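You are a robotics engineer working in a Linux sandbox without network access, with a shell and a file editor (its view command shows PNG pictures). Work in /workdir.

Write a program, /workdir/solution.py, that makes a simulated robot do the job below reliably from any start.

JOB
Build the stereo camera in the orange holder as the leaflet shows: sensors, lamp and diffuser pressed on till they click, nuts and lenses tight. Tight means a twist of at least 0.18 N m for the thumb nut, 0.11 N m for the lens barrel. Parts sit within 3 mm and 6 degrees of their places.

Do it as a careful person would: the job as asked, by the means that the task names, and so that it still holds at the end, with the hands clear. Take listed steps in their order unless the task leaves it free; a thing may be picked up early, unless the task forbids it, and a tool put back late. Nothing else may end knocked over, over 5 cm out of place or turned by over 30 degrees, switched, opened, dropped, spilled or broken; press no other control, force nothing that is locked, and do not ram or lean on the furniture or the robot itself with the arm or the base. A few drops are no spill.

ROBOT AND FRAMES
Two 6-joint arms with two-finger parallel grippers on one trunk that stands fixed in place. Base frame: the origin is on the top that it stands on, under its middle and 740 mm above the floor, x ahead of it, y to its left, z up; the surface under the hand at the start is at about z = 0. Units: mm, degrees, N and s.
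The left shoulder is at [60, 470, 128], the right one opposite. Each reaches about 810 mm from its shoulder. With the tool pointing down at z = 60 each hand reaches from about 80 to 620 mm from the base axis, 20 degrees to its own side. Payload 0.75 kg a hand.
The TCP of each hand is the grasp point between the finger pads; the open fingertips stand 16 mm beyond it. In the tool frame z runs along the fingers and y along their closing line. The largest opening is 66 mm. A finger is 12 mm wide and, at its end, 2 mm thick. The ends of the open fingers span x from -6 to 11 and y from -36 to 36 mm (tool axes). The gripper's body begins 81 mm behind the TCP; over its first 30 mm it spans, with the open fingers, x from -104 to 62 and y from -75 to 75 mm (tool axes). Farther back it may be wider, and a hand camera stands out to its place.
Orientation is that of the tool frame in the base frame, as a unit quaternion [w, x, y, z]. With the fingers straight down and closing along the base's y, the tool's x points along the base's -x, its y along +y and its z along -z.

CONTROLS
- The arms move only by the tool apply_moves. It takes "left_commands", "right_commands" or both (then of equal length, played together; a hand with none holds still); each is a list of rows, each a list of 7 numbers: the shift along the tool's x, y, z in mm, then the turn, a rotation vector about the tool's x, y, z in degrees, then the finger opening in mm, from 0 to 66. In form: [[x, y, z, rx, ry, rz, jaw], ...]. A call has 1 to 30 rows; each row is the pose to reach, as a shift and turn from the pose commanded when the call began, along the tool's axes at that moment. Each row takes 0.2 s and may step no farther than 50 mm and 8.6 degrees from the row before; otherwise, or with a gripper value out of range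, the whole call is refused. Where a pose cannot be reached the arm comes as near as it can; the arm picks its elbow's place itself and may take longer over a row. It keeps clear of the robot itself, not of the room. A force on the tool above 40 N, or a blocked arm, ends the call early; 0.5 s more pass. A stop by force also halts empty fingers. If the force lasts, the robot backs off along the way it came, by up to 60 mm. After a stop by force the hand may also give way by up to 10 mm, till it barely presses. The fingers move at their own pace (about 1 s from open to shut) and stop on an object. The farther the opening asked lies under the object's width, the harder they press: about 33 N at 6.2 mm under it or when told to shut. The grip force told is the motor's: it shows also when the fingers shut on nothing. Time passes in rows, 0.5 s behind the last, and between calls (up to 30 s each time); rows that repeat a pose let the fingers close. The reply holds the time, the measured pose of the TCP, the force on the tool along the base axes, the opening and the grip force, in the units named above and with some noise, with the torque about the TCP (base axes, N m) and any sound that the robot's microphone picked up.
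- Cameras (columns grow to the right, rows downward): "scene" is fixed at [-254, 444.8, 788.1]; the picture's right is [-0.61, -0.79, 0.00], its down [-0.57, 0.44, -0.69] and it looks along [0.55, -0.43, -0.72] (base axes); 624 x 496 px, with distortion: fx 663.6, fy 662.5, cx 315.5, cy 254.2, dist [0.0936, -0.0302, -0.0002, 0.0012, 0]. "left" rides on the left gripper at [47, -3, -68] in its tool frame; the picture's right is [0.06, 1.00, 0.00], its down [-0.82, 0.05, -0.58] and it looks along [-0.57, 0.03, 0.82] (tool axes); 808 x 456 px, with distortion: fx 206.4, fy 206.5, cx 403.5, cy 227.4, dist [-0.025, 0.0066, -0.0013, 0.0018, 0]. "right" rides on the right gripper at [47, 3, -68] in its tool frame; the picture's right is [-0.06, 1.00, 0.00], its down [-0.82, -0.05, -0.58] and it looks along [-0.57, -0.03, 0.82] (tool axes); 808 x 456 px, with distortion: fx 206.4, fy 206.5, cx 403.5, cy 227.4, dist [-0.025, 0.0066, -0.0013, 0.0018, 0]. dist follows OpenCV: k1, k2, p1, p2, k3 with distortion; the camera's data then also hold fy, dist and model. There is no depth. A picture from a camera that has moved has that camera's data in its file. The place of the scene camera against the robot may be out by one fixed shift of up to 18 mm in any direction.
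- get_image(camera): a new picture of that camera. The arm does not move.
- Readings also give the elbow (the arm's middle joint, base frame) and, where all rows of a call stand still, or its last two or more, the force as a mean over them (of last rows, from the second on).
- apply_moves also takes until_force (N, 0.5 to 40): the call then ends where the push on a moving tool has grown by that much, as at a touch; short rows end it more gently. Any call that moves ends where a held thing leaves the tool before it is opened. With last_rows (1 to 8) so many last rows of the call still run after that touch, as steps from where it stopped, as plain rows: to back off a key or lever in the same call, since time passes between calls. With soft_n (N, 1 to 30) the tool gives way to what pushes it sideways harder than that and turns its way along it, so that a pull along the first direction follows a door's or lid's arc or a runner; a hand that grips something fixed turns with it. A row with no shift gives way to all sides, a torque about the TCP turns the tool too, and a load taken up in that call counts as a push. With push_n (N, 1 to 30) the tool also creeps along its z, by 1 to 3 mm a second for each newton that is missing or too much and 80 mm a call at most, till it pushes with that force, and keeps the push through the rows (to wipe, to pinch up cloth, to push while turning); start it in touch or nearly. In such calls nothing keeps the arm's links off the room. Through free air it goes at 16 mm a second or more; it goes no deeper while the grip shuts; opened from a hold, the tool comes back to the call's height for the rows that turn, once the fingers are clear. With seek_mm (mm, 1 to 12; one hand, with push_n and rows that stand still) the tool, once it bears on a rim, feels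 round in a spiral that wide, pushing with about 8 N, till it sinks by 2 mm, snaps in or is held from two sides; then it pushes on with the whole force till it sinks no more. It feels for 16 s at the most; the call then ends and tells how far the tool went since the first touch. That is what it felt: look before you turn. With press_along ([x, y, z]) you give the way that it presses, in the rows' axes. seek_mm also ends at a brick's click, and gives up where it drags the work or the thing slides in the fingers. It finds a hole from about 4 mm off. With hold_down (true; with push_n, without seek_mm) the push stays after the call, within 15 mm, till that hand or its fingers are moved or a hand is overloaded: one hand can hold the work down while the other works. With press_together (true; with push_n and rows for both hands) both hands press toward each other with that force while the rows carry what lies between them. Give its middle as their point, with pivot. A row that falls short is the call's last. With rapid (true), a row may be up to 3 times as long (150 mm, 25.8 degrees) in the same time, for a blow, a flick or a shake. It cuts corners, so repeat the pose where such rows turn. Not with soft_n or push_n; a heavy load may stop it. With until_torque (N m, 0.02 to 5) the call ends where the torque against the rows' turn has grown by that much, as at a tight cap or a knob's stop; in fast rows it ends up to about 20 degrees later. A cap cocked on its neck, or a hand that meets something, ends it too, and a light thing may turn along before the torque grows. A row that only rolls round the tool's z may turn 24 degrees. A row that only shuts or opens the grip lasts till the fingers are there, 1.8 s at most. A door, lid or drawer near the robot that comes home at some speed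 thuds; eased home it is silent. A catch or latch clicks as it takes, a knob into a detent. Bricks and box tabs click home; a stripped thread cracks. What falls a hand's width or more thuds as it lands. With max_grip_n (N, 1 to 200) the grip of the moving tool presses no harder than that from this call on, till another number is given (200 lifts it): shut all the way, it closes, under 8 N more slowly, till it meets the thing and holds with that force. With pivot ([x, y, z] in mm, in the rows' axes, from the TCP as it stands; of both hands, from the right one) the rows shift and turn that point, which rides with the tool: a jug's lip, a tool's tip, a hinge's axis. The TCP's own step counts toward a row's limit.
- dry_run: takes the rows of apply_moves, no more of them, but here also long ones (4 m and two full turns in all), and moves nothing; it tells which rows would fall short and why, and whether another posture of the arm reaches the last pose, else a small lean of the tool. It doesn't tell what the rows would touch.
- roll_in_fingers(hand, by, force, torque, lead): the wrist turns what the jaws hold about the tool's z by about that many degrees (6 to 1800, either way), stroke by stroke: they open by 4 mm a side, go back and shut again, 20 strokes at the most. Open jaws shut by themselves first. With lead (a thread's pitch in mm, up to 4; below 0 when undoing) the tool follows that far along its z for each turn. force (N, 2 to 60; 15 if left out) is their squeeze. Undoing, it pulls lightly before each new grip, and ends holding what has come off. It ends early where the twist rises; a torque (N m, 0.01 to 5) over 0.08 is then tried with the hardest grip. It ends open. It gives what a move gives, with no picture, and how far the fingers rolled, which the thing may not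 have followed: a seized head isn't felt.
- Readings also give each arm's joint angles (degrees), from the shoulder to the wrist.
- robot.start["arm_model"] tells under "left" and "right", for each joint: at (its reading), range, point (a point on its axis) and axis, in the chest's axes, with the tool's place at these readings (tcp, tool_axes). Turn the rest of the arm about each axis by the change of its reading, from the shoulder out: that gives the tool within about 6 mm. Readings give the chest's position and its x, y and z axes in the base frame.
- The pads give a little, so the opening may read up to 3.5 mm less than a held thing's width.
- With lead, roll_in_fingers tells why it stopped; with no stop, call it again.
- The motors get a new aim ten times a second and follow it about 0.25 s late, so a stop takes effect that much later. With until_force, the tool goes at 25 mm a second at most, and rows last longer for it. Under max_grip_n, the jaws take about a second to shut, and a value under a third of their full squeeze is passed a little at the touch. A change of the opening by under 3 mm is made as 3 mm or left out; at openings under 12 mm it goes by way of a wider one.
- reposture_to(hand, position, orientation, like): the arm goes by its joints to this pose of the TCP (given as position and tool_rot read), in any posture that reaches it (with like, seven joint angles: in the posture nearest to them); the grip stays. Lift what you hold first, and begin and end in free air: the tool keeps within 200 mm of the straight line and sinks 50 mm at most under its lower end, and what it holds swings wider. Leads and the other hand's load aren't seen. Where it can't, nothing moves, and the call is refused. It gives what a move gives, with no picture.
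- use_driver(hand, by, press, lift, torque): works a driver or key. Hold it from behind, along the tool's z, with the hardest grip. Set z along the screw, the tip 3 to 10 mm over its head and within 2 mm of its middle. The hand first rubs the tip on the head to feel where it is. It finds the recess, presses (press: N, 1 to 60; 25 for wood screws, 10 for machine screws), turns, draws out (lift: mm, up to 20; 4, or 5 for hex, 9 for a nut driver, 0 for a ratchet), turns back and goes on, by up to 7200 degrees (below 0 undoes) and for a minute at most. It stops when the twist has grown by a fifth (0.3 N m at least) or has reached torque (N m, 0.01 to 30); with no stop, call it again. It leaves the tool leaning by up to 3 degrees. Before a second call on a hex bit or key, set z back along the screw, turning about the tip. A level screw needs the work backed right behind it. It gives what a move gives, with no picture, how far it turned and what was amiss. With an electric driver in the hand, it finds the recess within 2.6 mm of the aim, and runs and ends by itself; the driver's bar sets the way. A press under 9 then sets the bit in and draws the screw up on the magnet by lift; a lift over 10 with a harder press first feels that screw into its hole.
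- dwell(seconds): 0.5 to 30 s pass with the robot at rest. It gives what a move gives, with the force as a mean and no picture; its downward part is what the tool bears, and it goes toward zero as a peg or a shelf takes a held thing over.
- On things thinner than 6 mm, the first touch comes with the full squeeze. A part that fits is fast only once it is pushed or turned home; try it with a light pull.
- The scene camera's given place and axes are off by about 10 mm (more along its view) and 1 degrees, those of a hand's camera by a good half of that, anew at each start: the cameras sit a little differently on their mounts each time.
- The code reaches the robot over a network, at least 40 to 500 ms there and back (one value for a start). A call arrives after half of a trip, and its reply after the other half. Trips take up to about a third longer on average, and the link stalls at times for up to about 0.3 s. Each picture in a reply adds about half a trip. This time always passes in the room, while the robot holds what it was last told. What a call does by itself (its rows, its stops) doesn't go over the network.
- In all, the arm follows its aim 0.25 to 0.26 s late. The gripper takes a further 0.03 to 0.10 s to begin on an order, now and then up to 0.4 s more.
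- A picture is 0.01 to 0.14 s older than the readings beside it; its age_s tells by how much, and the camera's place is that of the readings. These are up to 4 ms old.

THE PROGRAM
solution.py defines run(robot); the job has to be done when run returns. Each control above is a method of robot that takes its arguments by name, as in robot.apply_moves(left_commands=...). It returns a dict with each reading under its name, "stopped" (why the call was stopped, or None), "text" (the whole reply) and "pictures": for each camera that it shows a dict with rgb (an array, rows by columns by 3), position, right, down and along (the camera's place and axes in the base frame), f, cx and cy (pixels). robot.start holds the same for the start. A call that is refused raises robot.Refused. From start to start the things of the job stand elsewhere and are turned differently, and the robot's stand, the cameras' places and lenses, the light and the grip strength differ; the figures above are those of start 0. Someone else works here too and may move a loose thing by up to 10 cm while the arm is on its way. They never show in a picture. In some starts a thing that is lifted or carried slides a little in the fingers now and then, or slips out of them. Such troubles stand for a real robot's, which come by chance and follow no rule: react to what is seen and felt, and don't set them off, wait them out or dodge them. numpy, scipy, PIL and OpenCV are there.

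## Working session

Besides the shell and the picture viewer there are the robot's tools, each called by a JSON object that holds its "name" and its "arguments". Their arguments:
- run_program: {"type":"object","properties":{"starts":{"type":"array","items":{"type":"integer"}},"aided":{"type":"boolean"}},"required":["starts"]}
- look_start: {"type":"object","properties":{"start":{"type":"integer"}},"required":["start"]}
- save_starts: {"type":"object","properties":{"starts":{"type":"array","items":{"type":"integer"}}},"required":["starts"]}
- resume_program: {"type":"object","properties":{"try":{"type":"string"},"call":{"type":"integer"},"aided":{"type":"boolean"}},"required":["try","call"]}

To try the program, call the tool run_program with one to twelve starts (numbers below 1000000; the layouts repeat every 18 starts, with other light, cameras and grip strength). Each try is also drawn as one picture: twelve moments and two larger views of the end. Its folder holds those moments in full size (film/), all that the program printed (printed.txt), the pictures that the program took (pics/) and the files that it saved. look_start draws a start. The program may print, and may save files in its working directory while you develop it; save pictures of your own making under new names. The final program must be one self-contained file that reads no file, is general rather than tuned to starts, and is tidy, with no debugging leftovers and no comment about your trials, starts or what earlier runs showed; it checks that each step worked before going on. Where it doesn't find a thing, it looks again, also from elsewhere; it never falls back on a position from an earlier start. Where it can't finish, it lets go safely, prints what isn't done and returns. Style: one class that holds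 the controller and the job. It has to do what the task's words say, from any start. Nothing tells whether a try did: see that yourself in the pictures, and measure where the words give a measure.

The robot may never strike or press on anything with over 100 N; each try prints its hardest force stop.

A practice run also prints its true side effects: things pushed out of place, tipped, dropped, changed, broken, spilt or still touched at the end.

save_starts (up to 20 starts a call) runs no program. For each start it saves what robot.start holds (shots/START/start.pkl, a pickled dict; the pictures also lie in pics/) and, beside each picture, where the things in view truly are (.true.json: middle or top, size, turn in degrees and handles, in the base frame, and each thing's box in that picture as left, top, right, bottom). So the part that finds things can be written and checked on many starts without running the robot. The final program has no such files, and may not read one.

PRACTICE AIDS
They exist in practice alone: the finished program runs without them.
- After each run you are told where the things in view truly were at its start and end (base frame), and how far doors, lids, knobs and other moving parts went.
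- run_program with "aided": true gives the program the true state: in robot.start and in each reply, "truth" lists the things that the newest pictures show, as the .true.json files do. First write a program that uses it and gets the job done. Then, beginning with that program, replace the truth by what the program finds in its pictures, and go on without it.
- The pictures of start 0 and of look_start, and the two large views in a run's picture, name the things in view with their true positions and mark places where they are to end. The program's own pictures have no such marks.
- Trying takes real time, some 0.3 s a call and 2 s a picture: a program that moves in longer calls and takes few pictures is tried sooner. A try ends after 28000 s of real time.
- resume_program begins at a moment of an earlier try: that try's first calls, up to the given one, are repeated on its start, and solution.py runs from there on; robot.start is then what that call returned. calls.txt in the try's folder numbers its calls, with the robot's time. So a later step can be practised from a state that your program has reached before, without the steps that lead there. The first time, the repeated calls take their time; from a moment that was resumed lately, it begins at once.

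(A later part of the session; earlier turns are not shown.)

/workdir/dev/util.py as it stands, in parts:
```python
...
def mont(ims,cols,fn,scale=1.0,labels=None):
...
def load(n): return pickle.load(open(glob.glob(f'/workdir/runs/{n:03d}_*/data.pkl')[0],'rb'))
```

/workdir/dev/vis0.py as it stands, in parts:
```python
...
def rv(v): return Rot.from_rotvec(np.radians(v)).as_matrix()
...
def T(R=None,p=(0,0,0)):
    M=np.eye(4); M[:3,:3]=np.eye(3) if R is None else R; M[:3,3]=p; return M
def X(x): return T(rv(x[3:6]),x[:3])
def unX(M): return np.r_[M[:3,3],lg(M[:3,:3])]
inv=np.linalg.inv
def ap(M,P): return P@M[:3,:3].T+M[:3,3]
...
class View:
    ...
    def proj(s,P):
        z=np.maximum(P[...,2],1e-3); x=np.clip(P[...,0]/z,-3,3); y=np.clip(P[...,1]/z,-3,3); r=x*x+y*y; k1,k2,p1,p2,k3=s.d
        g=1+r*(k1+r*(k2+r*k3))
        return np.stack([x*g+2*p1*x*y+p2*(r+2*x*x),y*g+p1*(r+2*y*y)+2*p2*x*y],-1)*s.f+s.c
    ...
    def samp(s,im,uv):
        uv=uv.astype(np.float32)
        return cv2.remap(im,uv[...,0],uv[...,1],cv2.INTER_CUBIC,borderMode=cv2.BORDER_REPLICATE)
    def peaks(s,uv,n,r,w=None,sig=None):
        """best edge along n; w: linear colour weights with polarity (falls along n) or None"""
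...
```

```bash
cd /workdir; cat > dev/fing2.py <<'E'
import sys; sys.path.insert(0,'/workdir/dev')
from vis0 import *; from util import *
from scipy.optimize import least_squares
import itertools
S=load(4)['shots']
st=[pickle.load(open(f'shots/{i}/start.pkl','rb')) for i in range(18)]
NOM={'left':X(np.array([47,-3,-68, -28.094, -26.422, 83.632])),'right':X(np.array([47,3,-68,-26.86, -28.564, 90.188]))}
items=[]
for i,s in enumerate(st):
    for k,h in enumerate(NOM): items.append((2*i+k,h,View(s['pictures'][h]),s[h+'_width']))
for i in range(6): items.append((0,'left',View(S[i]),S[i]['read']['left_width']))
for i in range(25,31): items.append((1,'right',View(S[i]),S[i]['read']['right_width']))
# geometry: P1(tip near inner), P2(tip far inner), A0 (x,y @z=16), A1 (x,y @ z=-25), C1 (x,y @ z=-45)
g0=np.array([5,0,16,-5,0,16, 5,2,12,27,-30,7.])
def pts(g,w):
    P1=g[0:3];P2=g[3:6];A0=np.r_[g[6:8],16];A1=np.r_[g[8:10],-34];C1=np.r_[g[10:12],-52]
    out=[];tan=[];ins=[];lab=[]
    for k,(a,b,n,t0,t1,i) in enumerate(((A0,A1,20,.05,.8,[0,-1,0]),(P1,P2,7,.2,.8,[0,1,0]),(P2,C1,20,.04,.92,[0,1,0]))):
        if k==1 and w<30: continue
        if k==2 and w<15: continue
        t=np.linspace(t0,t1,n)[:,None]
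        for s in(1,-1):
            out.append((a+(b-a)*t+[0,w/2,0])*[1,s,1]); tan.append(np.tile((b-a)*[1,s,1]/np.linalg.norm(b-a),(n,1))); ins.append(np.tile(np.array(i)*[1,s,1],(n,1))); lab+=[k]*n
    return np.vstack(out),np.vstack(tan),np.vstack(ins),np.array(lab)
def cam(h,x): return T(p=x[:3])@NOM[h]@T(rv(x[3:]))
def geo(v,h,x,g,w):
    P,t,i,l=pts(g,w); M=inv(cam(h,x)); uv=v.proj(ap(M,P)); d=v.proj(ap(M,P+.1*t))-uv; n=np.c_[d[:,1],-d[:,0]]; n/=np.linalg.norm(n,axis=1)[:,None]
    n*=-np.sign(((v.proj(ap(M,P+.1*i))-uv)*n).sum(1))[:,None]
    return uv,n,l
xs=np.zeros((36,6))
for c,h,v,w in items[:36]:
    dark=cv2.GaussianBlur(np.clip((110-v.im.max(2))/40,0,1),(0,0),1.5); best=(-1e9,)
    R=NOM[h][:3,:3]
    for d in itertools.product(np.arange(-9,9.1,1.5),np.arange(-9,9.1,1.5),np.arange(-24,24.1,3)):
        x=np.r_[R@d,0,0,0]; uv,n,l=geo(v,h,x,g0,w)
        sc=(v.samp(dark,(uv-3*n)[None])-v.samp(dark,(uv+3*n)[None]))[0]; sc=sc.mean()+sc[l==1].mean()*.5
        if sc>best[0]: best=(sc,x)
    xs[c]=best[1]
g=g0.copy()
for it,r in enumerate((10,8,6,4,3,2,2)):
    obs=[]
    for c,h,v,w in items:
        uv,n,l=geo(v,h,xs[c],g,w); o,s=v.peaks(uv,n,r,[-.3,-.4,-.3]); obs.append((uv+n*o[:,None],n,(s>12)*1.))
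    def res(p):
        g=p[:12]; x=p[12:].reshape(-1,6); out=[]
        for (c,h,v,w),(q,n,ok) in zip(items,obs):
            uv=v.proj(ap(inv(cam(h,x[c])),pts(g,w)[0])); e=((uv-q)*n).sum(1)*ok/.3; out.append(np.sign(e)*np.sqrt(2*np.log1p(e*e/2)))
        return np.r_[np.hstack(out),(x/[6,6,6,.6,.6,.6]).ravel()]
    sp=np.zeros((len(res(np.r_[g,xs.ravel()])),12+216)); k=0
    for (c,h,v,w),(q,n,ok) in zip(items,obs): sp[k:k+len(q),:12]=1; sp[k:k+len(q),12+6*c:18+6*c]=1; k+=len(q)
    sp[k:,12:]=np.eye(216)
    p=np.r_[g,xs.ravel()]
    from scipy.optimize._numdiff import approx_derivative
    for _ in range(4):
        J=approx_derivative(res,p,sparsity=sp,method='2-point',abs_step=1e-4).toarray(); e=res(p); p=p-np.linalg.solve(J.T@J+1e-3*np.eye(len(p)),J.T@e)*(0.7 if it<3 else 1)
    g=p[:12]; xs=p[12:].reshape(-1,6); print(it,g,np.median(np.abs(e))*.3)
for c in range(36): print(c//2,items[c][1],NOM[items[c][1]][:3,:3].T@xs[c,:3],xs[c,3:])
pickle.dump((g,xs),open('dev/fing.pkl','wb'))
E
time python3 dev/fing2.py
```

```text
0 [  1.79   0.15  16.94  -1.57  -0.17  16.21   8.61   0.84  18.29  23.79 -26.63   6.89] 0.1122431655692304
1 [-26.23  -2.75  10.18  -1.43  -0.16  16.26   8.59   1.22  18.37  23.76 -26.49   6.88] 0.08236294376370172
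2 [-44.3    1.79  23.36  -2.42   0.12  13.67   8.55   1.24  18.38  23.62 -26.47   6.87] 0.06338355267590909
3 [-25.56   3.18  21.14  -1.95   0.01  14.41   8.55   1.09  18.36  23.53 -26.31   6.85] 0.06282922496804036
4 [-145.19   24.94   67.47   -1.93    0.01   14.29    8.47    0.99   18.36   23.24  -26.16    6.81] 0.06119194679264728
5 [-227.07   40.62   98.65   -1.39   -0.15   15.93    8.57    1.     18.37   23.42  -26.32    6.85] 0.06303558234705876
6 [-178.23   33.83   81.83   -0.76   -0.32   17.39    8.61    1.02   18.42   23.42  -26.24    6.84] 0.05916663579059148
0 left [  1.29  -4.65 -12.68] [-0.38  0.78 -0.42]
0 right [-3.71 -2.91 13.31] [-0.78  0.69  0.25]
1 left [ 7.01 -1.53 -0.97] [ 0.42 -0.04 -0.37]
1 right [1.59 1.28 8.46] [-0.04  0.39  0.76]
2 left [-2.49  3.15 -2.95] [ 0.07  0.6  -0.12]
2 right [-2.99  2.99  2.07] [ 0.09 -0.96  0.26]
3 left [  0.36  -3.99 -14.2 ] [-0.11  0.69  0.17]
3 right [-1.62  2.45 -3.69] [ 0.32 -0.16 -0.56]
4 left [ 1.06 -3.5  11.93] [ 0.19 -0.1   0.26]
4 right [-2.79 -4.15 -5.46] [ 0.02 -0.07  0.28]
5 left [ -1.05  -1.76 -10.37] [-0.55  0.11 -0.12]
5 right [-2.29  2.8   8.09] [-0.27 -0.12  0.58]
6 left [-0.83 -3.29 -9.32] [0.18 0.16 0.47]
6 right [ 4.48 -2.34  4.98] [-0.16  0.27  0.04]
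7 left [-6.08  1.66  0.64] [ 0.24  0.03 -0.2 ]
7 right [-2.78  0.64 -5.55] [ 0.39 -0.42 -0.05]
8 left [ 2.48 -0.21 -5.78] [ 0.21 -0.28  0.24]
8 right [-5.58  0.09  8.7 ] [ 0.18  0.19 -0.12]
9 left [ 3.22 -2.7  -8.14] [0.05 0.1  0.29]
9 right [  1.25 -10.68  20.46] [-0.69  0.72  0.2 ]
10 left [ 7.06  0.25 -2.66] [-0.24 -0.03 -0.41]
10 right [-1.34 -6.13 -2.82] [ 0.34 -0.31 -0.26]
11 left [ -1.8   -2.07 -14.39] [1.2  0.28 0.16]
11 right [-0.72  2.75 -0.92] [-0.45 -0.59  0.05]
12 left [-5.27  0.28  0.81] [-0.05 -0.03 -0.1 ]
12 right [-2.42  0.01  5.24] [ 0.61 -0.26  0.89]
13 left [  0.68   1.8  -11.22] [-0.    0.45 -0.18]
13 right [ 1.85 -6.33  3.82] [ 0.7  -0.75 -0.19]
14 left [  1.51  -1.03 -11.24] [-0.41  0.09  0.94]
14 right [ -0.36   0.88 -14.01] [ 0.21 -0.51 -0.36]
15 left [5.13 0.24 0.7 ] [-0.04  0.91  0.26]
15 right [-1.73 -1.66  7.03] [-0.87  0.03  0.04]
16 left [-1.75 -2.07 15.9 ] [-0.06  0.24 -0.23]
16 right [-0.24  3.59 -7.92] [ 0.14 -0.23 -0.23]
17 left [-5.17 -1.21  6.08] [0.2  0.43 0.07]
17 right [-0.96 -1.39  4.02] [-0.36  0.14 -0.23]
real	0m43.758s
user	0m46.349s
sys	0m0.408s
```

```bash
cd /workdir; python3 - <<'E'
import re
s=open('dev/fing2.py').read()
s=s.replace("g0=np.array([5,0,16,-5,0,16, 5,2,12,27,-30,7.])","g0=np.array([0,-1.6,16,0,0,0, 8.6,1,18.3,23.5,-26.3,6.85])")
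s=s.replace("P1=g[0:3];P2=g[3:6];","P1=np.array([8.5,g[0],g[2]]);P2=np.array([g[1],g[0],16]);")
s=s.replace("(x/[6,6,6,.6,.6,.6]).ravel()","(x/[6,6,6,.5,.5,.5]).ravel()")
s=s.replace("for c in range(36): print","for c in range(2): print")
s+='''
ims=[]
for k in(0,1,7,19,38,44):
    c,h,v,w=items[k]; uv,n,l=geo(v,h,xs[c],g,w); o,s=v.peaks(uv,n,2,[-.3,-.4,-.3]); print(k,[np.round(o[l==j][::3],1) for j in range(3)])
    im=cv2.resize(v.rgb,None,fx=4,fy=4,interpolation=cv2.INTER_CUBIC)
    for u in uv: cv2.circle(im,tuple(np.round(u*4+1.5).astype(int)),1,(255,0,0),-1)
    ims.append(im[640:1000,1130:2130])
mont(ims,2,'v/a.png',.9)
print(xs.mean(0),xs.std(0))
'''
open('dev/fing2.py','w').write(s)
E
python3 dev/fing2.py
```

```text
0 [ -0.15  -0.66  15.9    0.     0.     0.     9.38   0.99  19.09  23.71 -25.63   6.86] 0.114480672104945
1 [ -0.14  -0.51  15.97   0.     0.     0.     9.48   1.2   19.29  23.64 -25.39   6.84] 0.09230582409602058
2 [ -0.13  -0.91  15.94   0.     0.     0.     9.06   1.25  18.87  23.59 -25.83   6.84] 0.08009336771898329
3 [ -0.14  -1.36  15.94   0.     0.     0.     8.62   1.22  18.44  23.6  -26.27   6.84] 0.07495343622300354
4 [ -0.13  -1.81  15.92   0.     0.     0.     8.16   1.23  17.95  23.57 -26.75   6.84] 0.07542284906582883
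5 [ -0.13  -1.39  15.9    0.     0.     0.     8.56   1.29  18.38  23.59 -26.29   6.83] 0.07200890033870197
6 [ -0.14  -1.49  15.91   0.     0.     0.     8.48   1.26  18.34  23.62 -26.34   6.84] 0.06928733820785189
0 left [  1.35  -4.78 -12.36] [-0.42  0.75 -0.41]
0 right [-3.72 -2.97 13.53] [-0.81  0.69  0.24]
0 [array([-0.2, -0. ,  0.1,  0. , -0. , -0. ,  0.1, -0. ,  0.1,  0.2,  0.1, -0. , -0.1, -0.2]), array([-0.1,  0.1, -0. ,  0. , -0.1]), array([ 0.1, -0. ,  0.1, -0.1,  0.1, -0.1, -0.1,  0. ,  0.1, -0.1,  0.2,  0.1, -0. ,  0.7])]
1 [array([ 0.2,  0.1, -0. , -0. , -0. , -0.1, -0.1,  0. , -0. ,  0. , -0. , -0. ,  0. ,  0.1]), array([-0.2,  0. ,  0. ,  0.1, -0.1]), array([ 0.3,  0. ,  0.1,  0.1,  0. ,  0.3,  0.2, -0. , -0. , -0.1, -0. , -0.2, -0.2, -0.1])]
7 [array([ 0.1,  0. , -0. ,  0. , -0.1,  0.3, -0. , -0.1, -0.1, -0.1, -0.1, -0. ,  0. ,  0.1]), array([ 0. , -0.1,  0.1,  0.1,  0.1]), array([-0.1,  0. , -0. ,  0.1, -0. , -0. ,  0.2, -0.2, -0.3, -0. , -0. ,  0.3,  0.1, -0. ])]
19 [array([ 0.3,  0. ,  0. ,  0. , -0. ,  0.1,  0.1, -0.1,  0. , -0.1, -0. , -0.1,  0.1,  0. ]), array([-0.3,  0. ,  0.2,  0. , -0.1]), array([ 0.1, -0. ,  0. ,  0.1, -0. , -0.2, -0.1, -0. ,  0.1,  0. ,  0.1,  0. ,  0.1,  0. ])]
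38 [array([-0.1, -0. , -0.2, -0.1, -0.1, -0.1, -0. ,  0.3,  0. ,  0.1,  0.1,  0. ,  0.1,  0.1]), array([-0. , -0. ,  0.1, -0.3,  0.1]), array([ 0.1,  0.1, -0. , -0.1,  0.1, -0.1,  0. ,  0. ,  0.1,  0.1,  0. ,  0.4,  0.1,  0.1])]
44 [array([ 0.1,  0.3,  0.2,  0.1,  0.2,  0.1,  0.2, -0.1, -0.1, -0.1, -0.1, -0.1,  0. , -0.1]), array([ 0. ,  0. ,  0. , -0.1,  0.1]), array([ 0.1,  0. , -0.1,  0.9,  0.1, -0.1,  0.2, -0.1, -0.1,  0. ,  0.1, -0.1,  0.1,  0.1])]
[ 1.2  -0.75 -1.01 -0.    0.15  0.02] [5.31 3.5  6.64 0.42 0.52 0.52]
```

View /workdir/v/a.png

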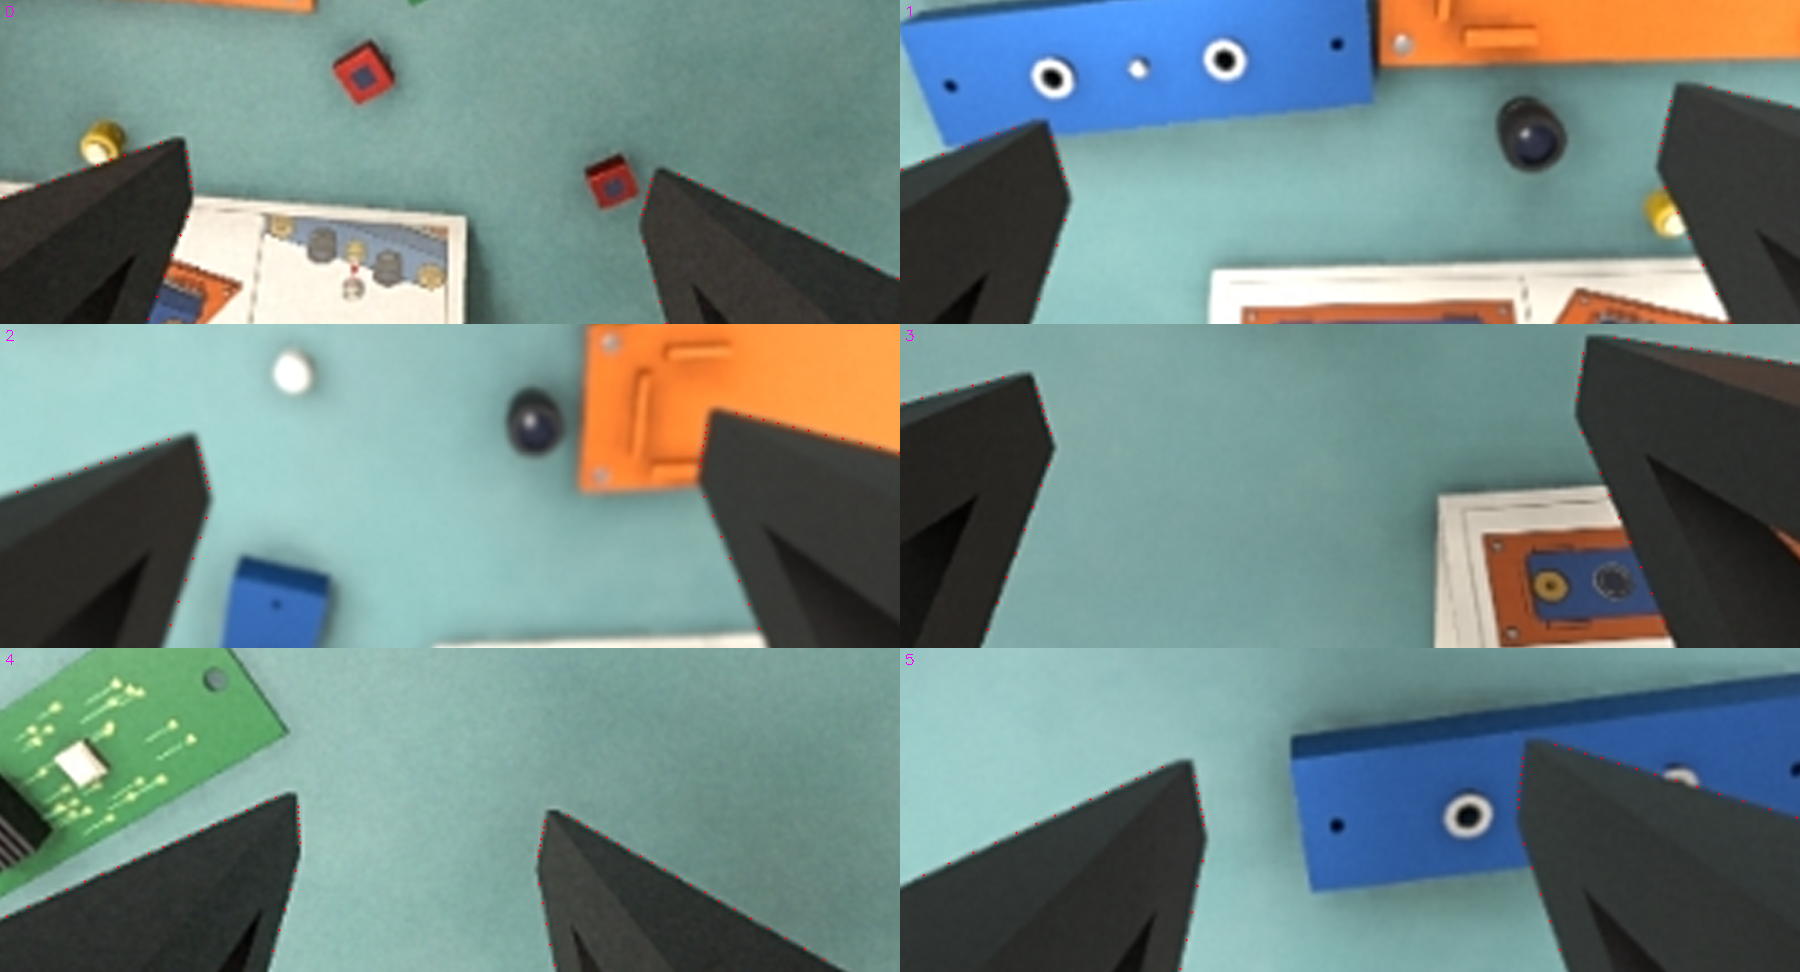

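```bash
cd /workdir; cat > dev/shape0.py <<'E'
from vis0 import *
class Shape:
    """solids + edge curves in own frame"""
    def __init__(s): s.boxes=[]; s.cyls=[]; s.items=[]
    def box(s,cx,cy,sx,sy,z0,z1,w=None,rnd=0,edges='all',tag=''):
        s.boxes.append((cx-sx/2,cy-sy/2,z0,cx+sx/2,cy+sy/2,z1))
        if edges: s.items.append(('box',(cx,cy,sx,sy,z0,z1,rnd,edges),w,tag))
    def cyl(s,cx,cy,r,z0,z1,w=None,edges='all',tag=''):
        s.cyls.append((cx,cy,r,z0,z1))
        if edges: s.items.append(('cyl',(cx,cy,r,z0,z1,edges),w,tag))
    def ring(s,cx,cy,r,z,w=None,tag=''): s.items.append(('ring',(cx,cy,r,z),w,tag))
    def rect(s,cx,cy,sx,sy,z,w=None,tag=''): s.items.append(('rect',(cx,cy,sx,sy,z),w,tag))
    def hides(s,P,eye):
        D=eye-P; D=np.where(np.abs(D)<1e-9,1e-9,D); hid=np.zeros(len(P),bool); e=0.15
        for b in s.boxes:
            a=(np.array(b[:3])+e-P)/D; c=(np.array(b[3:])-e-P)/D
            hid|=np.maximum(np.minimum(a,c).max(1),0)<np.minimum(np.maximum(a,c).min(1),1)
        for cx,cy,r,z0,z1 in s.cyls:
            a=(z0+e-P[:,2])/D[:,2]; c=(z1-e-P[:,2])/D[:,2]; lo=np.maximum(np.minimum(a,c),0); hi=np.minimum(np.maximum(a,c),1)
            q=P[:,:2]-[cx,cy]; t=np.clip(-(q*D[:,:2]).sum(1)/(D[:,:2]**2).sum(1),lo,np.maximum(hi,lo))
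            hid|=(lo<hi)&(np.linalg.norm(q+t[:,None]*D[:,:2],axis=1)<r-e)
        return hid
    def edges(s,eye,N=None):
        out=[]
        def line(a,b,o,w,tag,rnd=0,key=None):
            a=np.array(a,float);b=np.array(b,float);L=np.linalg.norm(b-a)
            n=int(np.clip(L/2.5,2,40))
            if N is not None: n=N.setdefault(key,n)
            m=min(1.2/L,.3); t=np.linspace(m,1-m,n)[:,None]; P=a+(b-a)*t; tn=np.tile((b-a)/L,(n,1))
            nn=np.cross(tn,eye-P); nn/=np.linalg.norm(nn,axis=1)[:,None]; nn*=np.sign(nn@np.array(o,float))[:,None]
            out.append((P+rnd*nn,tn,nn,w,tag))
        def arc(cx,cy,r,z,w,tag,keep=None,key=None):
            n=int(np.clip(r*4,12,48))
            if N is not None: n=N.setdefault(key,n)
            a=np.arange(n)*2*np.pi/n; o=np.c_[np.cos(a),np.sin(a),0*a]; P=o*r+[cx,cy,z]; tn=np.c_[-o[:,1],o[:,0],0*a]
            k=np.ones(n,bool) if keep is None else keep(((eye-P)*o).sum(1)>0)
            if N is not None: k=N.setdefault((key,'k'),k)
            out.append((P[k],tn[k],o[k],w,tag))
        for j,(kind,g,w,tag) in enumerate(s.items):
            if kind=='ring': arc(*g,w,tag,key=j)
            elif kind=='rect':
                cx,cy,sx,sy,z=g
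                for i,(u,v) in enumerate(((1,0),(-1,0),(0,1),(0,-1))):
                    line([cx+(u-abs(v))*sx/2,cy+(v-abs(u))*sy/2,z],[cx+(u+abs(v))*sx/2,cy+(v+abs(u))*sy/2,z],[u,v,0],w,tag,key=(j,i))
            elif kind=='box':
                cx,cy,sx,sy,z0,z1,rnd,ed=g; c=np.array([cx,cy,(z0+z1)/2]); h=np.array([sx/2,sy/2,(z1-z0)/2])-rnd; I=np.eye(3)
                for ax in range(3):
                    i,k=(ax+1)%3,(ax+2)%3
                    for si in(1,-1):
                        for sk in(1,-1):
                            fi=si*(eye[i]-c[i])>h[i]; fk=sk*(eye[k]-c[k])>h[k]
                            if N is not None: fi,fk=N.setdefault((j,ax,si,sk,'f'),(fi,fk))
                            top=(i==2 and si==1) or (k==2 and sk==1)
                            if not(fi or fk) or (ed=='top' and not top) or (ed=='sil' and fi and fk) or h[ax]<1.5: continue
                            m=c+si*h[i]*I[i]+sk*h[k]*I[k]
                            if fi and fk: line(m-h[ax]*I[ax],m+h[ax]*I[ax],(m-c)*[1,1,0],w if ed=='top' else None,tag+'i',0,key=(j,ax,si,sk))
                            else: line(m-h[ax]*I[ax],m+h[ax]*I[ax],m-c,w,tag,rnd,key=(j,ax,si,sk))
            elif kind=='cyl':
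                cx,cy,r,z0,z1,ed=g
                if ed!='side': arc(cx,cy,r,z1,w,tag,(lambda f:~f) if ed=='sil' else None,key=(j,0))
                if ed in('all','sil'): arc(cx,cy,r,z0,w,tag,lambda f:f,key=(j,1))
                d=eye[:2]-[cx,cy]; L=np.linalg.norm(d)
                far=L>r*1.5
                if N is not None: far=N.setdefault((j,'far'),far)
                if ed!='top' and far and z1-z0>3:
                    for sg in(1,-1):
                        a=np.arctan2(d[1],d[0])+sg*np.arccos(r/L); o=np.array([np.cos(a),np.sin(a),0]); p=o*r+[cx,cy,0]
                        line(p+[0,0,z0],p+[0,0,z1],o,w,tag,key=(j,sg,'s'))
        P,tn,o=(np.vstack([e[i] for e in out]) for i in range(3))
        W=np.vstack([np.tile(e[3] if e[3] is not None else (0,0,0),(len(e[0]),1)) for e in out]).astype(float)
        return P,tn,o,W,np.hstack([[e[4]]*len(e[0]) for e in out])
def project_edges(v,M,P,tn,o):
    Pc=ap(M,P); uv=v.proj(Pc); d=v.proj(ap(M,P+.1*tn))-uv; n=np.c_[d[:,1],-d[:,0]]; n/=np.linalg.norm(n,axis=1)[:,None]+1e-12
    n*=np.where(((v.proj(ap(M,P+.1*o))-uv)*n).sum(1)<0,-1,1)[:,None]
    return Pc,uv,n
def peaksW(s,uv,n,r,W,sig=None):
    t=np.arange(-r-1,r+1.01,0.5)
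    pr=s.samp(s.im,uv[:,None]+n[:,None]*t[None,:,None])
    g=pr[:,:-2]-pr[:,2:]; t=t[1:-1]
    g=np.where(W.any(1)[:,None],(g*W[:,None]).sum(2),np.linalg.norm(g,axis=2)/1.73)
    pk=(g[:,1:-1]>=g[:,:-2])&(g[:,1:-1]>g[:,2:])
    sc=np.where(pk,g[:,1:-1],0)*np.exp(-0.5*(t[1:-1]/(sig or r))**2)
    k=sc.argmax(1)+1; i=np.arange(len(k))
    a,b,c=g[i,k-1],g[i,k],g[i,k+1]
    off=t[k]+0.25*(a-c)/np.minimum(a-2*b+c,-1e-6)
    ok=(sc.max(1)>0)&(uv[:,0]>3)&(uv[:,0]<s.w-4)&(uv[:,1]>3)&(uv[:,1]<s.h-4)
    return np.where(ok,off,0),np.where(ok,b,0)
NOM={'left':X(np.array([47,-3,-68, -28.094, -26.422, 83.632])),'right':X(np.array([47,3,-68,-26.86, -28.564, 90.188]))}
def eyeT(h,x): return T(p=x[:3])@NOM[h]@T(rv(x[3:]))
def finger_mask(v,E,w):
    """pixels covered by fingers (generous below the tips)"""
    m=np.zeros((v.h,v.w),np.uint8); M=inv(E)
    for s in(1,-1):
        pts=np.array([[8.5,-.2,16],[8.5,1.3,16],[-1.5,-.2,16],[16.5,19.5,-24],[17,1,-30],[22,30,-36],[22,34,-55],[-26,6.8,-52],[-30,8,-66],[-30,40,-66],[10,40,-66]])
        P=(pts+[0,w/2,0])*[1,s,1]; Pc=ap(M,P); q=Pc[:,:2]/np.maximum(Pc[:,2:],3)*v.f+v.c
        cv2.fillConvexPoly(m,cv2.convexHull(np.round(q).astype(np.int32)),1)
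    return cv2.dilate(m,np.ones((7,7),np.uint8))
def measure(v,sh,M,r,mask=None,N=None,others=(),sig=None):
    eye=inv(M)[:3,3]; P,tn,o,W,tag=sh.edges(eye,N); Pc,uv,n=project_edges(v,M,P,tn,o)
    vis=~sh.hides(P,eye)&(Pc[:,2]>15)&(np.abs(Pc[:,0])<2.1*Pc[:,2])&(uv[:,0]>3)&(uv[:,0]<v.w-4)&(uv[:,1]>3)&(uv[:,1]<v.h-4)
    for s2,M2 in others: A=inv(M2); vis&=~s2.hides(ap(A,Pc),A[:3,3])
    if mask is not None: ij=np.clip(np.round(uv).astype(int),0,[v.w-1,v.h-1]); vis&=mask[ij[:,1],ij[:,0]]==0
    off,st=peaksW(v,uv,n,r,W,sig)
    return dict(P=P,uv=uv,n=n,off=off,st=st,vis=vis,tag=tag,q=uv+n*off[:,None])
def fit(v,sh,M,mask=None,ranges=(20,12,8,5,3,2,2),prior=(20,20,20,6,6,6),thr=6,others=()):
    x=np.zeros(6); M0=M
    for r in ranges:
        m=measure(v,sh,M0@X(x),r,mask,others=others); k=m['vis']&(m['st']>thr); P,q,n=m['P'][k],m['q'][k],m['n'][k]; sg=max(.35,r/6)
        f=lambda x:((v.proj(ap(M0@X(x),P))-q)*n).sum(1)
        for _ in range(5):
            e=f(x); J=np.stack([(f(x+d*1e-3)-e)/1e-3 for d in np.eye(6)],1); w=1/(1+(e/sg)**2/2)/sg**2/4
            H=J.T@(J*w[:,None])+np.diag(1/np.array(prior)**2); x=x-np.linalg.solve(H,J.T@(w*e)+x/np.array(prior)**2)
    M=M0@X(x); m=measure(v,sh,M,2,mask,others=others); m['good']=m['vis']&(m['st']>thr)&(np.abs(m['off'])<.8); m['H']=H
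    return M,m
def draw(v,ms,z=2,gamma=1):
    im=cv2.resize((255*(v.rgb/255.)**gamma).astype(np.uint8),None,fx=z,fy=z,interpolation=cv2.INTER_CUBIC)
    for m in ms:
        for u,g in zip(m['uv'][m['vis']],m.get('good',m['vis'])[m['vis']]): cv2.circle(im,tuple(np.round(u*z+(z-1)/2).astype(int)),1,(0,255,0) if g else (255,0,255),-1)
    return im
def rectify(v,M,z,xr,yr,res=6):
    x,y=np.meshgrid(np.arange(xr[0]*res,xr[1]*res)/res,np.arange(yr[0]*res,yr[1]*res)/res)
    im=np.clip(v.samp(v.rgb.astype(np.float32),v.proj(ap(M,np.stack([x,y,0*x+z],-1)))),0,255).astype(np.uint8)
    for a in range(int(np.ceil(xr[0]/10))*10,int(xr[1]),10):
        c=int((a-xr[0])*res); im[::6,c]=(255,0,255); cv2.putText(im,str(a),(c+1,im.shape[0]-3),0,.35,(0,0,0),1)
    for a in range(int(np.ceil(yr[0]/10))*10,int(yr[1]),10):
        c=int((a-yr[0])*res); im[c,::6]=(255,0,255); cv2.putText(im,str(a),(1,c-1),0,.35,(0,0,0),1)
    return im
E
cat > dev/geo1.py <<'E'
import sys; sys.path.insert(0,'/workdir/dev')
from shape0 import *; from util import *
S=load(4)['shots']; g,xs=pickle.load(open('dev/fing.pkl','rb'))
E={'left':eyeT('left',xs[0]),'right':eyeT('right',xs[1])}
def view(i):
    s=S[i]; v=View(s); h=s['cam']; v.tool=v.T@inv(NOM[h]); v.C=v.tool@E[h]; v.mask=finger_mask(v,E[h],s['read'][h+'_width']); return v
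OR=(.7,-.2,-.5); BL=(0,-.7,.7); GR=(0,.7,-.7); NT=(.8,-.4,-.4)
def cover():
    s=Shape(); s.box(0,0,190,54,0,24,BL,edges='sil'); return s
def board():
    s=Shape(); s.box(0,0,180,44,0,2,GR,edges='sil'); return s
def housing():
    s=Shape(); s.box(0,0,190,54,0,12,NT,edges='top'); return s
P={'cover':X([376,-246,0,0,0,-85]),'board':X([311,212,0,0,0,-56]),'housing':X([132,188,0,0,0,-130])}
if __name__=='__main__':
  ims=[]
  for nm,sh,ids,z in(('cover',cover(),(32,36),24),('board',board(),(14,16),2),('housing',housing(),(8,11),12)):
    for i in ids:
        v=view(i); M,m=fit(v,sh,inv(v.C)@P[nm],v.mask); print(nm,i,unX(v.C@M@inv(P[nm])),unX(v.C@M),m['good'].sum(),m['vis'].sum())
        ims.append(rectify(v,M,z,(-102,102),(-32,32),4.5))
  mont(ims,2,'v/a.png')
E
python3 dev/geo1.py
```

```text
cover 32 [  7.6    4.79 -26.09  -1.55  -2.57  -0.73] [ 379.9  -245.68   -2.64    0.65   -3.23  -85.71] 99 99
cover 36 [ 11.33   3.64 -39.93  -3.31  -2.85  -1.35] [ 380.62 -250.19   -6.94   -0.57   -4.78  -86.31] 118 118
board 14 [-5.15  4.22 12.8  -1.32  1.59 -0.79] [308.56 211.74  -0.69  -1.99   0.82 -56.79] 107 109
board 16 [-3.13  0.91  1.36 -1.56 -0.83 -0.58] [309.99 209.76   0.19  -1.02  -1.53 -56.57] 114 114
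housing 8 [-6.64  1.7   0.75  0.35  1.01 -0.86] [ 128.16  187.7    -0.46   -0.96    0.93 -130.86] 93 122
housing 11 [-8.04 -0.97  4.58 -1.62 -0.17 -0.81] [ 126.61  185.07   -0.3    -0.66   -1.94 -130.8 ] 106 122
```

View /workdir/v/a.png

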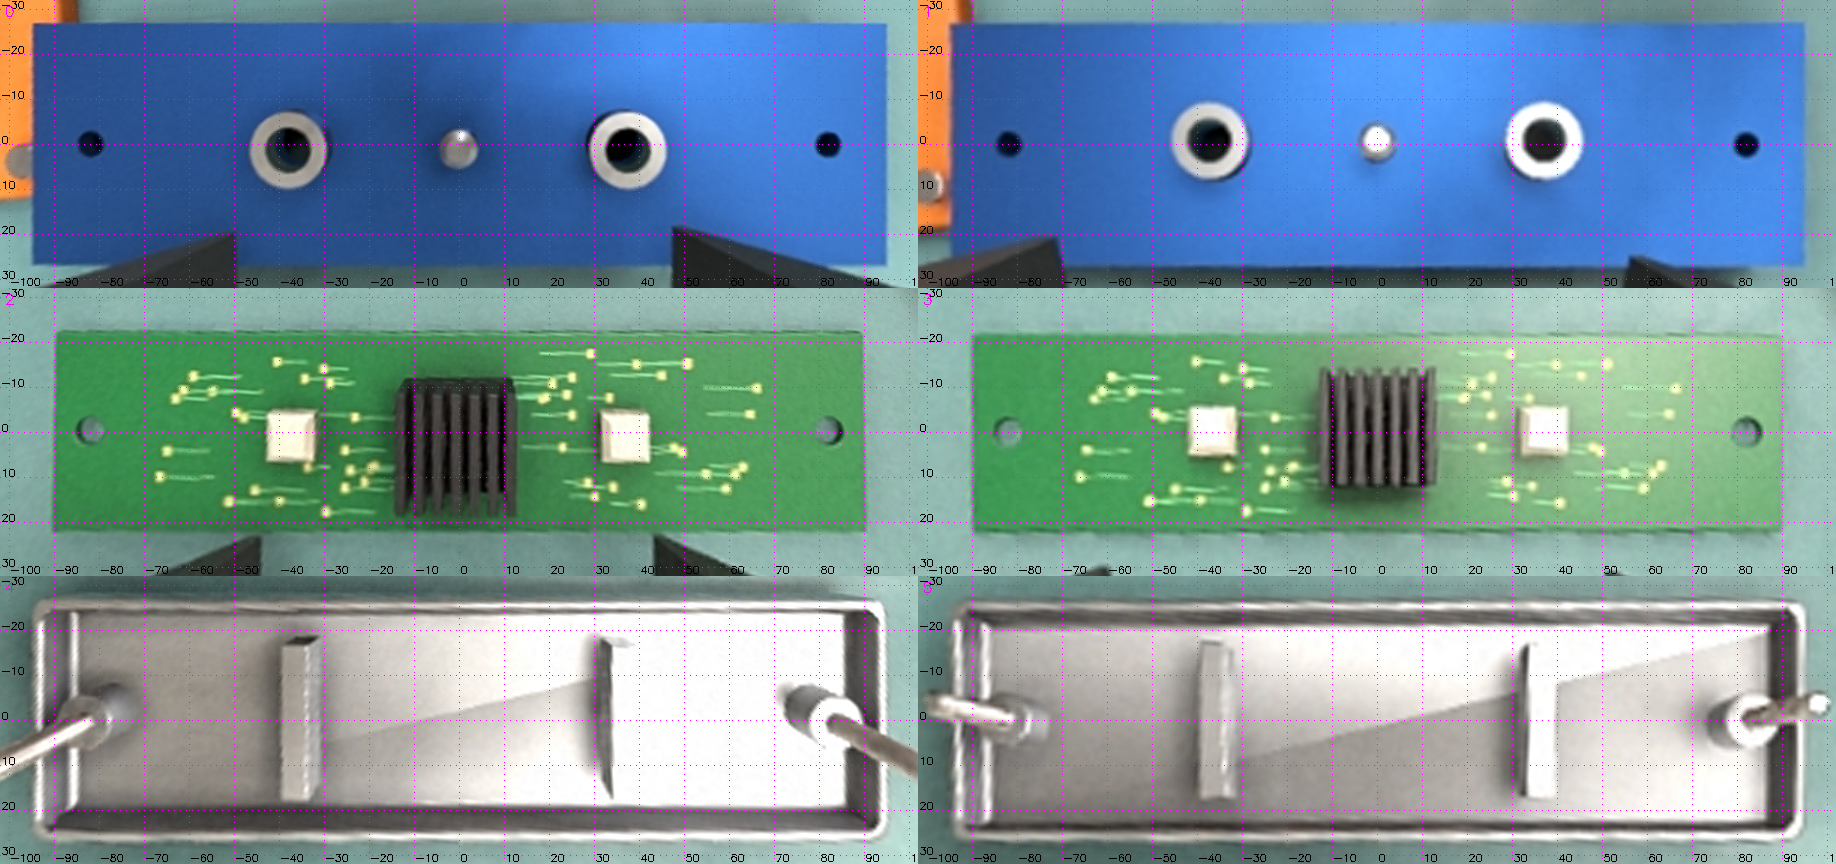

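```bash
cd /workdir; cat > dev/geo2.py <<'E'
from geo1 import *
def holder():
    s=Shape(); s.box(0,0,240,100,0,6,OR,edges='sil',rnd=1); return s
ims=[]
for i in(24,22):
    v=view(i); M=inv(v.C)@X([335,12,0,0,0,-90])
    ims.append(rectify(v,M,6,(-140,140),(-70,70),3.3))
mont(ims,2,'v/a.png')
E
cd dev; sed -i "s#open('dev/fing.pkl#open('/workdir/dev/fing.pkl#" geo1.py; cd ..; PYTHONPATH=dev python3 dev/geo2.py
```

```text
Traceback (most recent call last):
  File "/workdir/dev/geo2.py", line 1, in <module>
    from geo1 import *
  File "/workdir/dev/geo1.py", line 2, in <module>
    from shape0 import *; from util import *
    ^^^^^^^^^^^^^^^^^^^^
  File "/workdir/dev/shape0.py", line 1, in <module>
    from vis0 import *
  File "/workdir/dev/vis0.py", line 1, in <module>
    import numpy as np, cv2
ModuleNotFoundError: No module named 'cv2'
```

View /workdir/v/a.png

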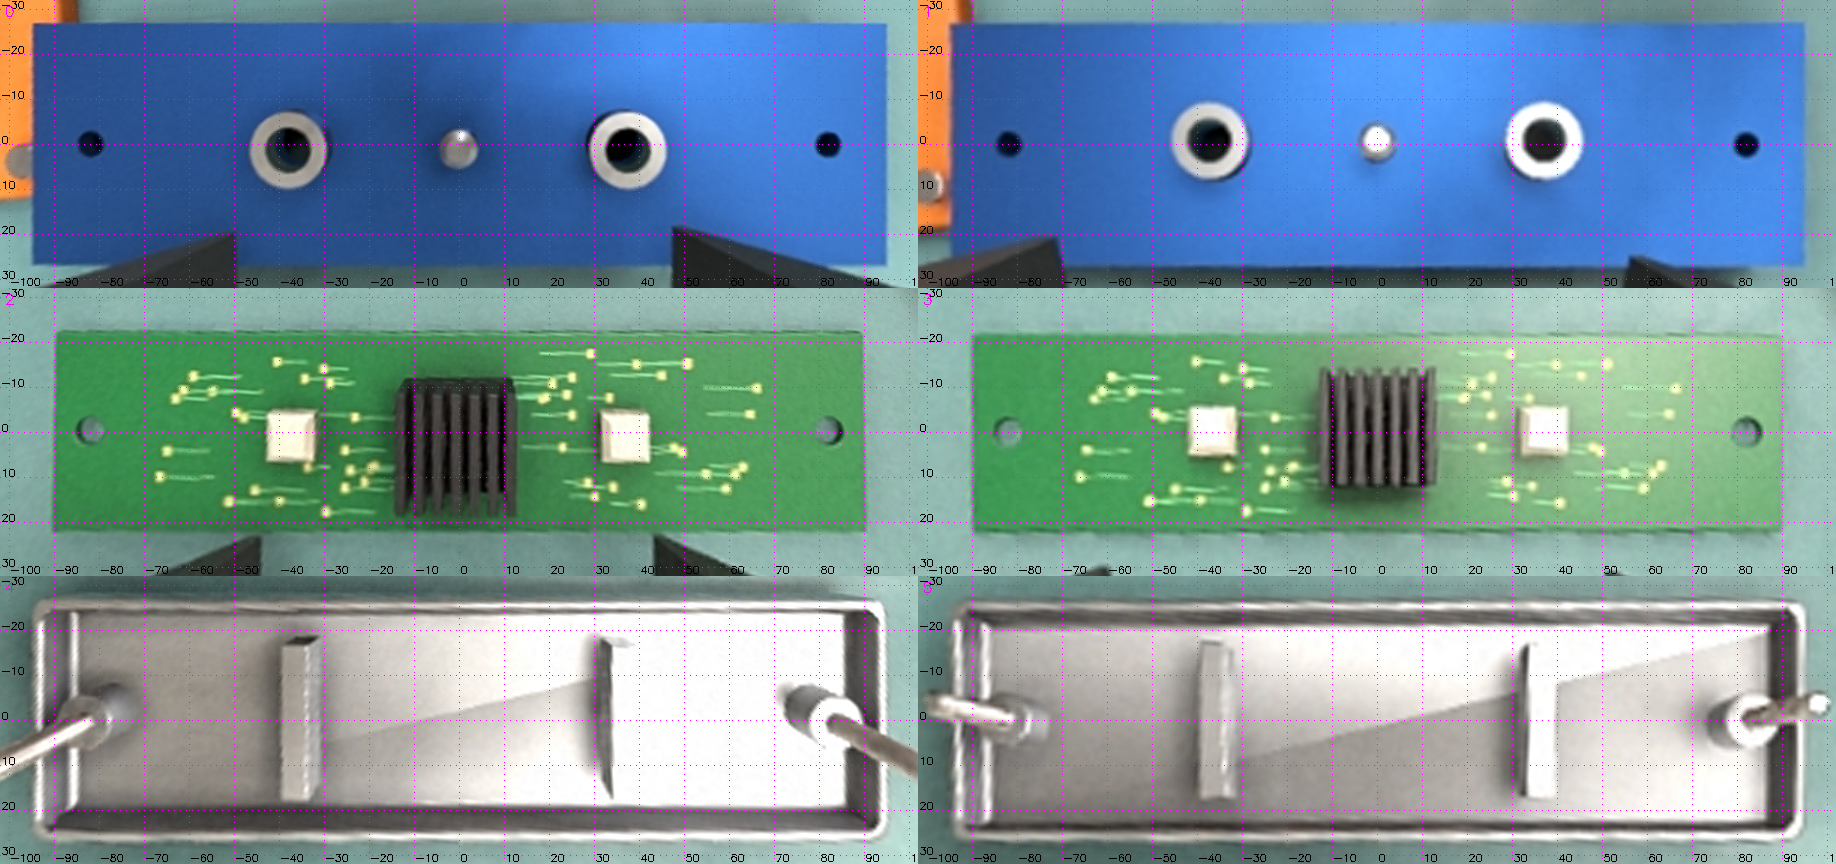

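```bash
cd /workdir; python3 dev/geo2.py
```

```text
(no output)
```

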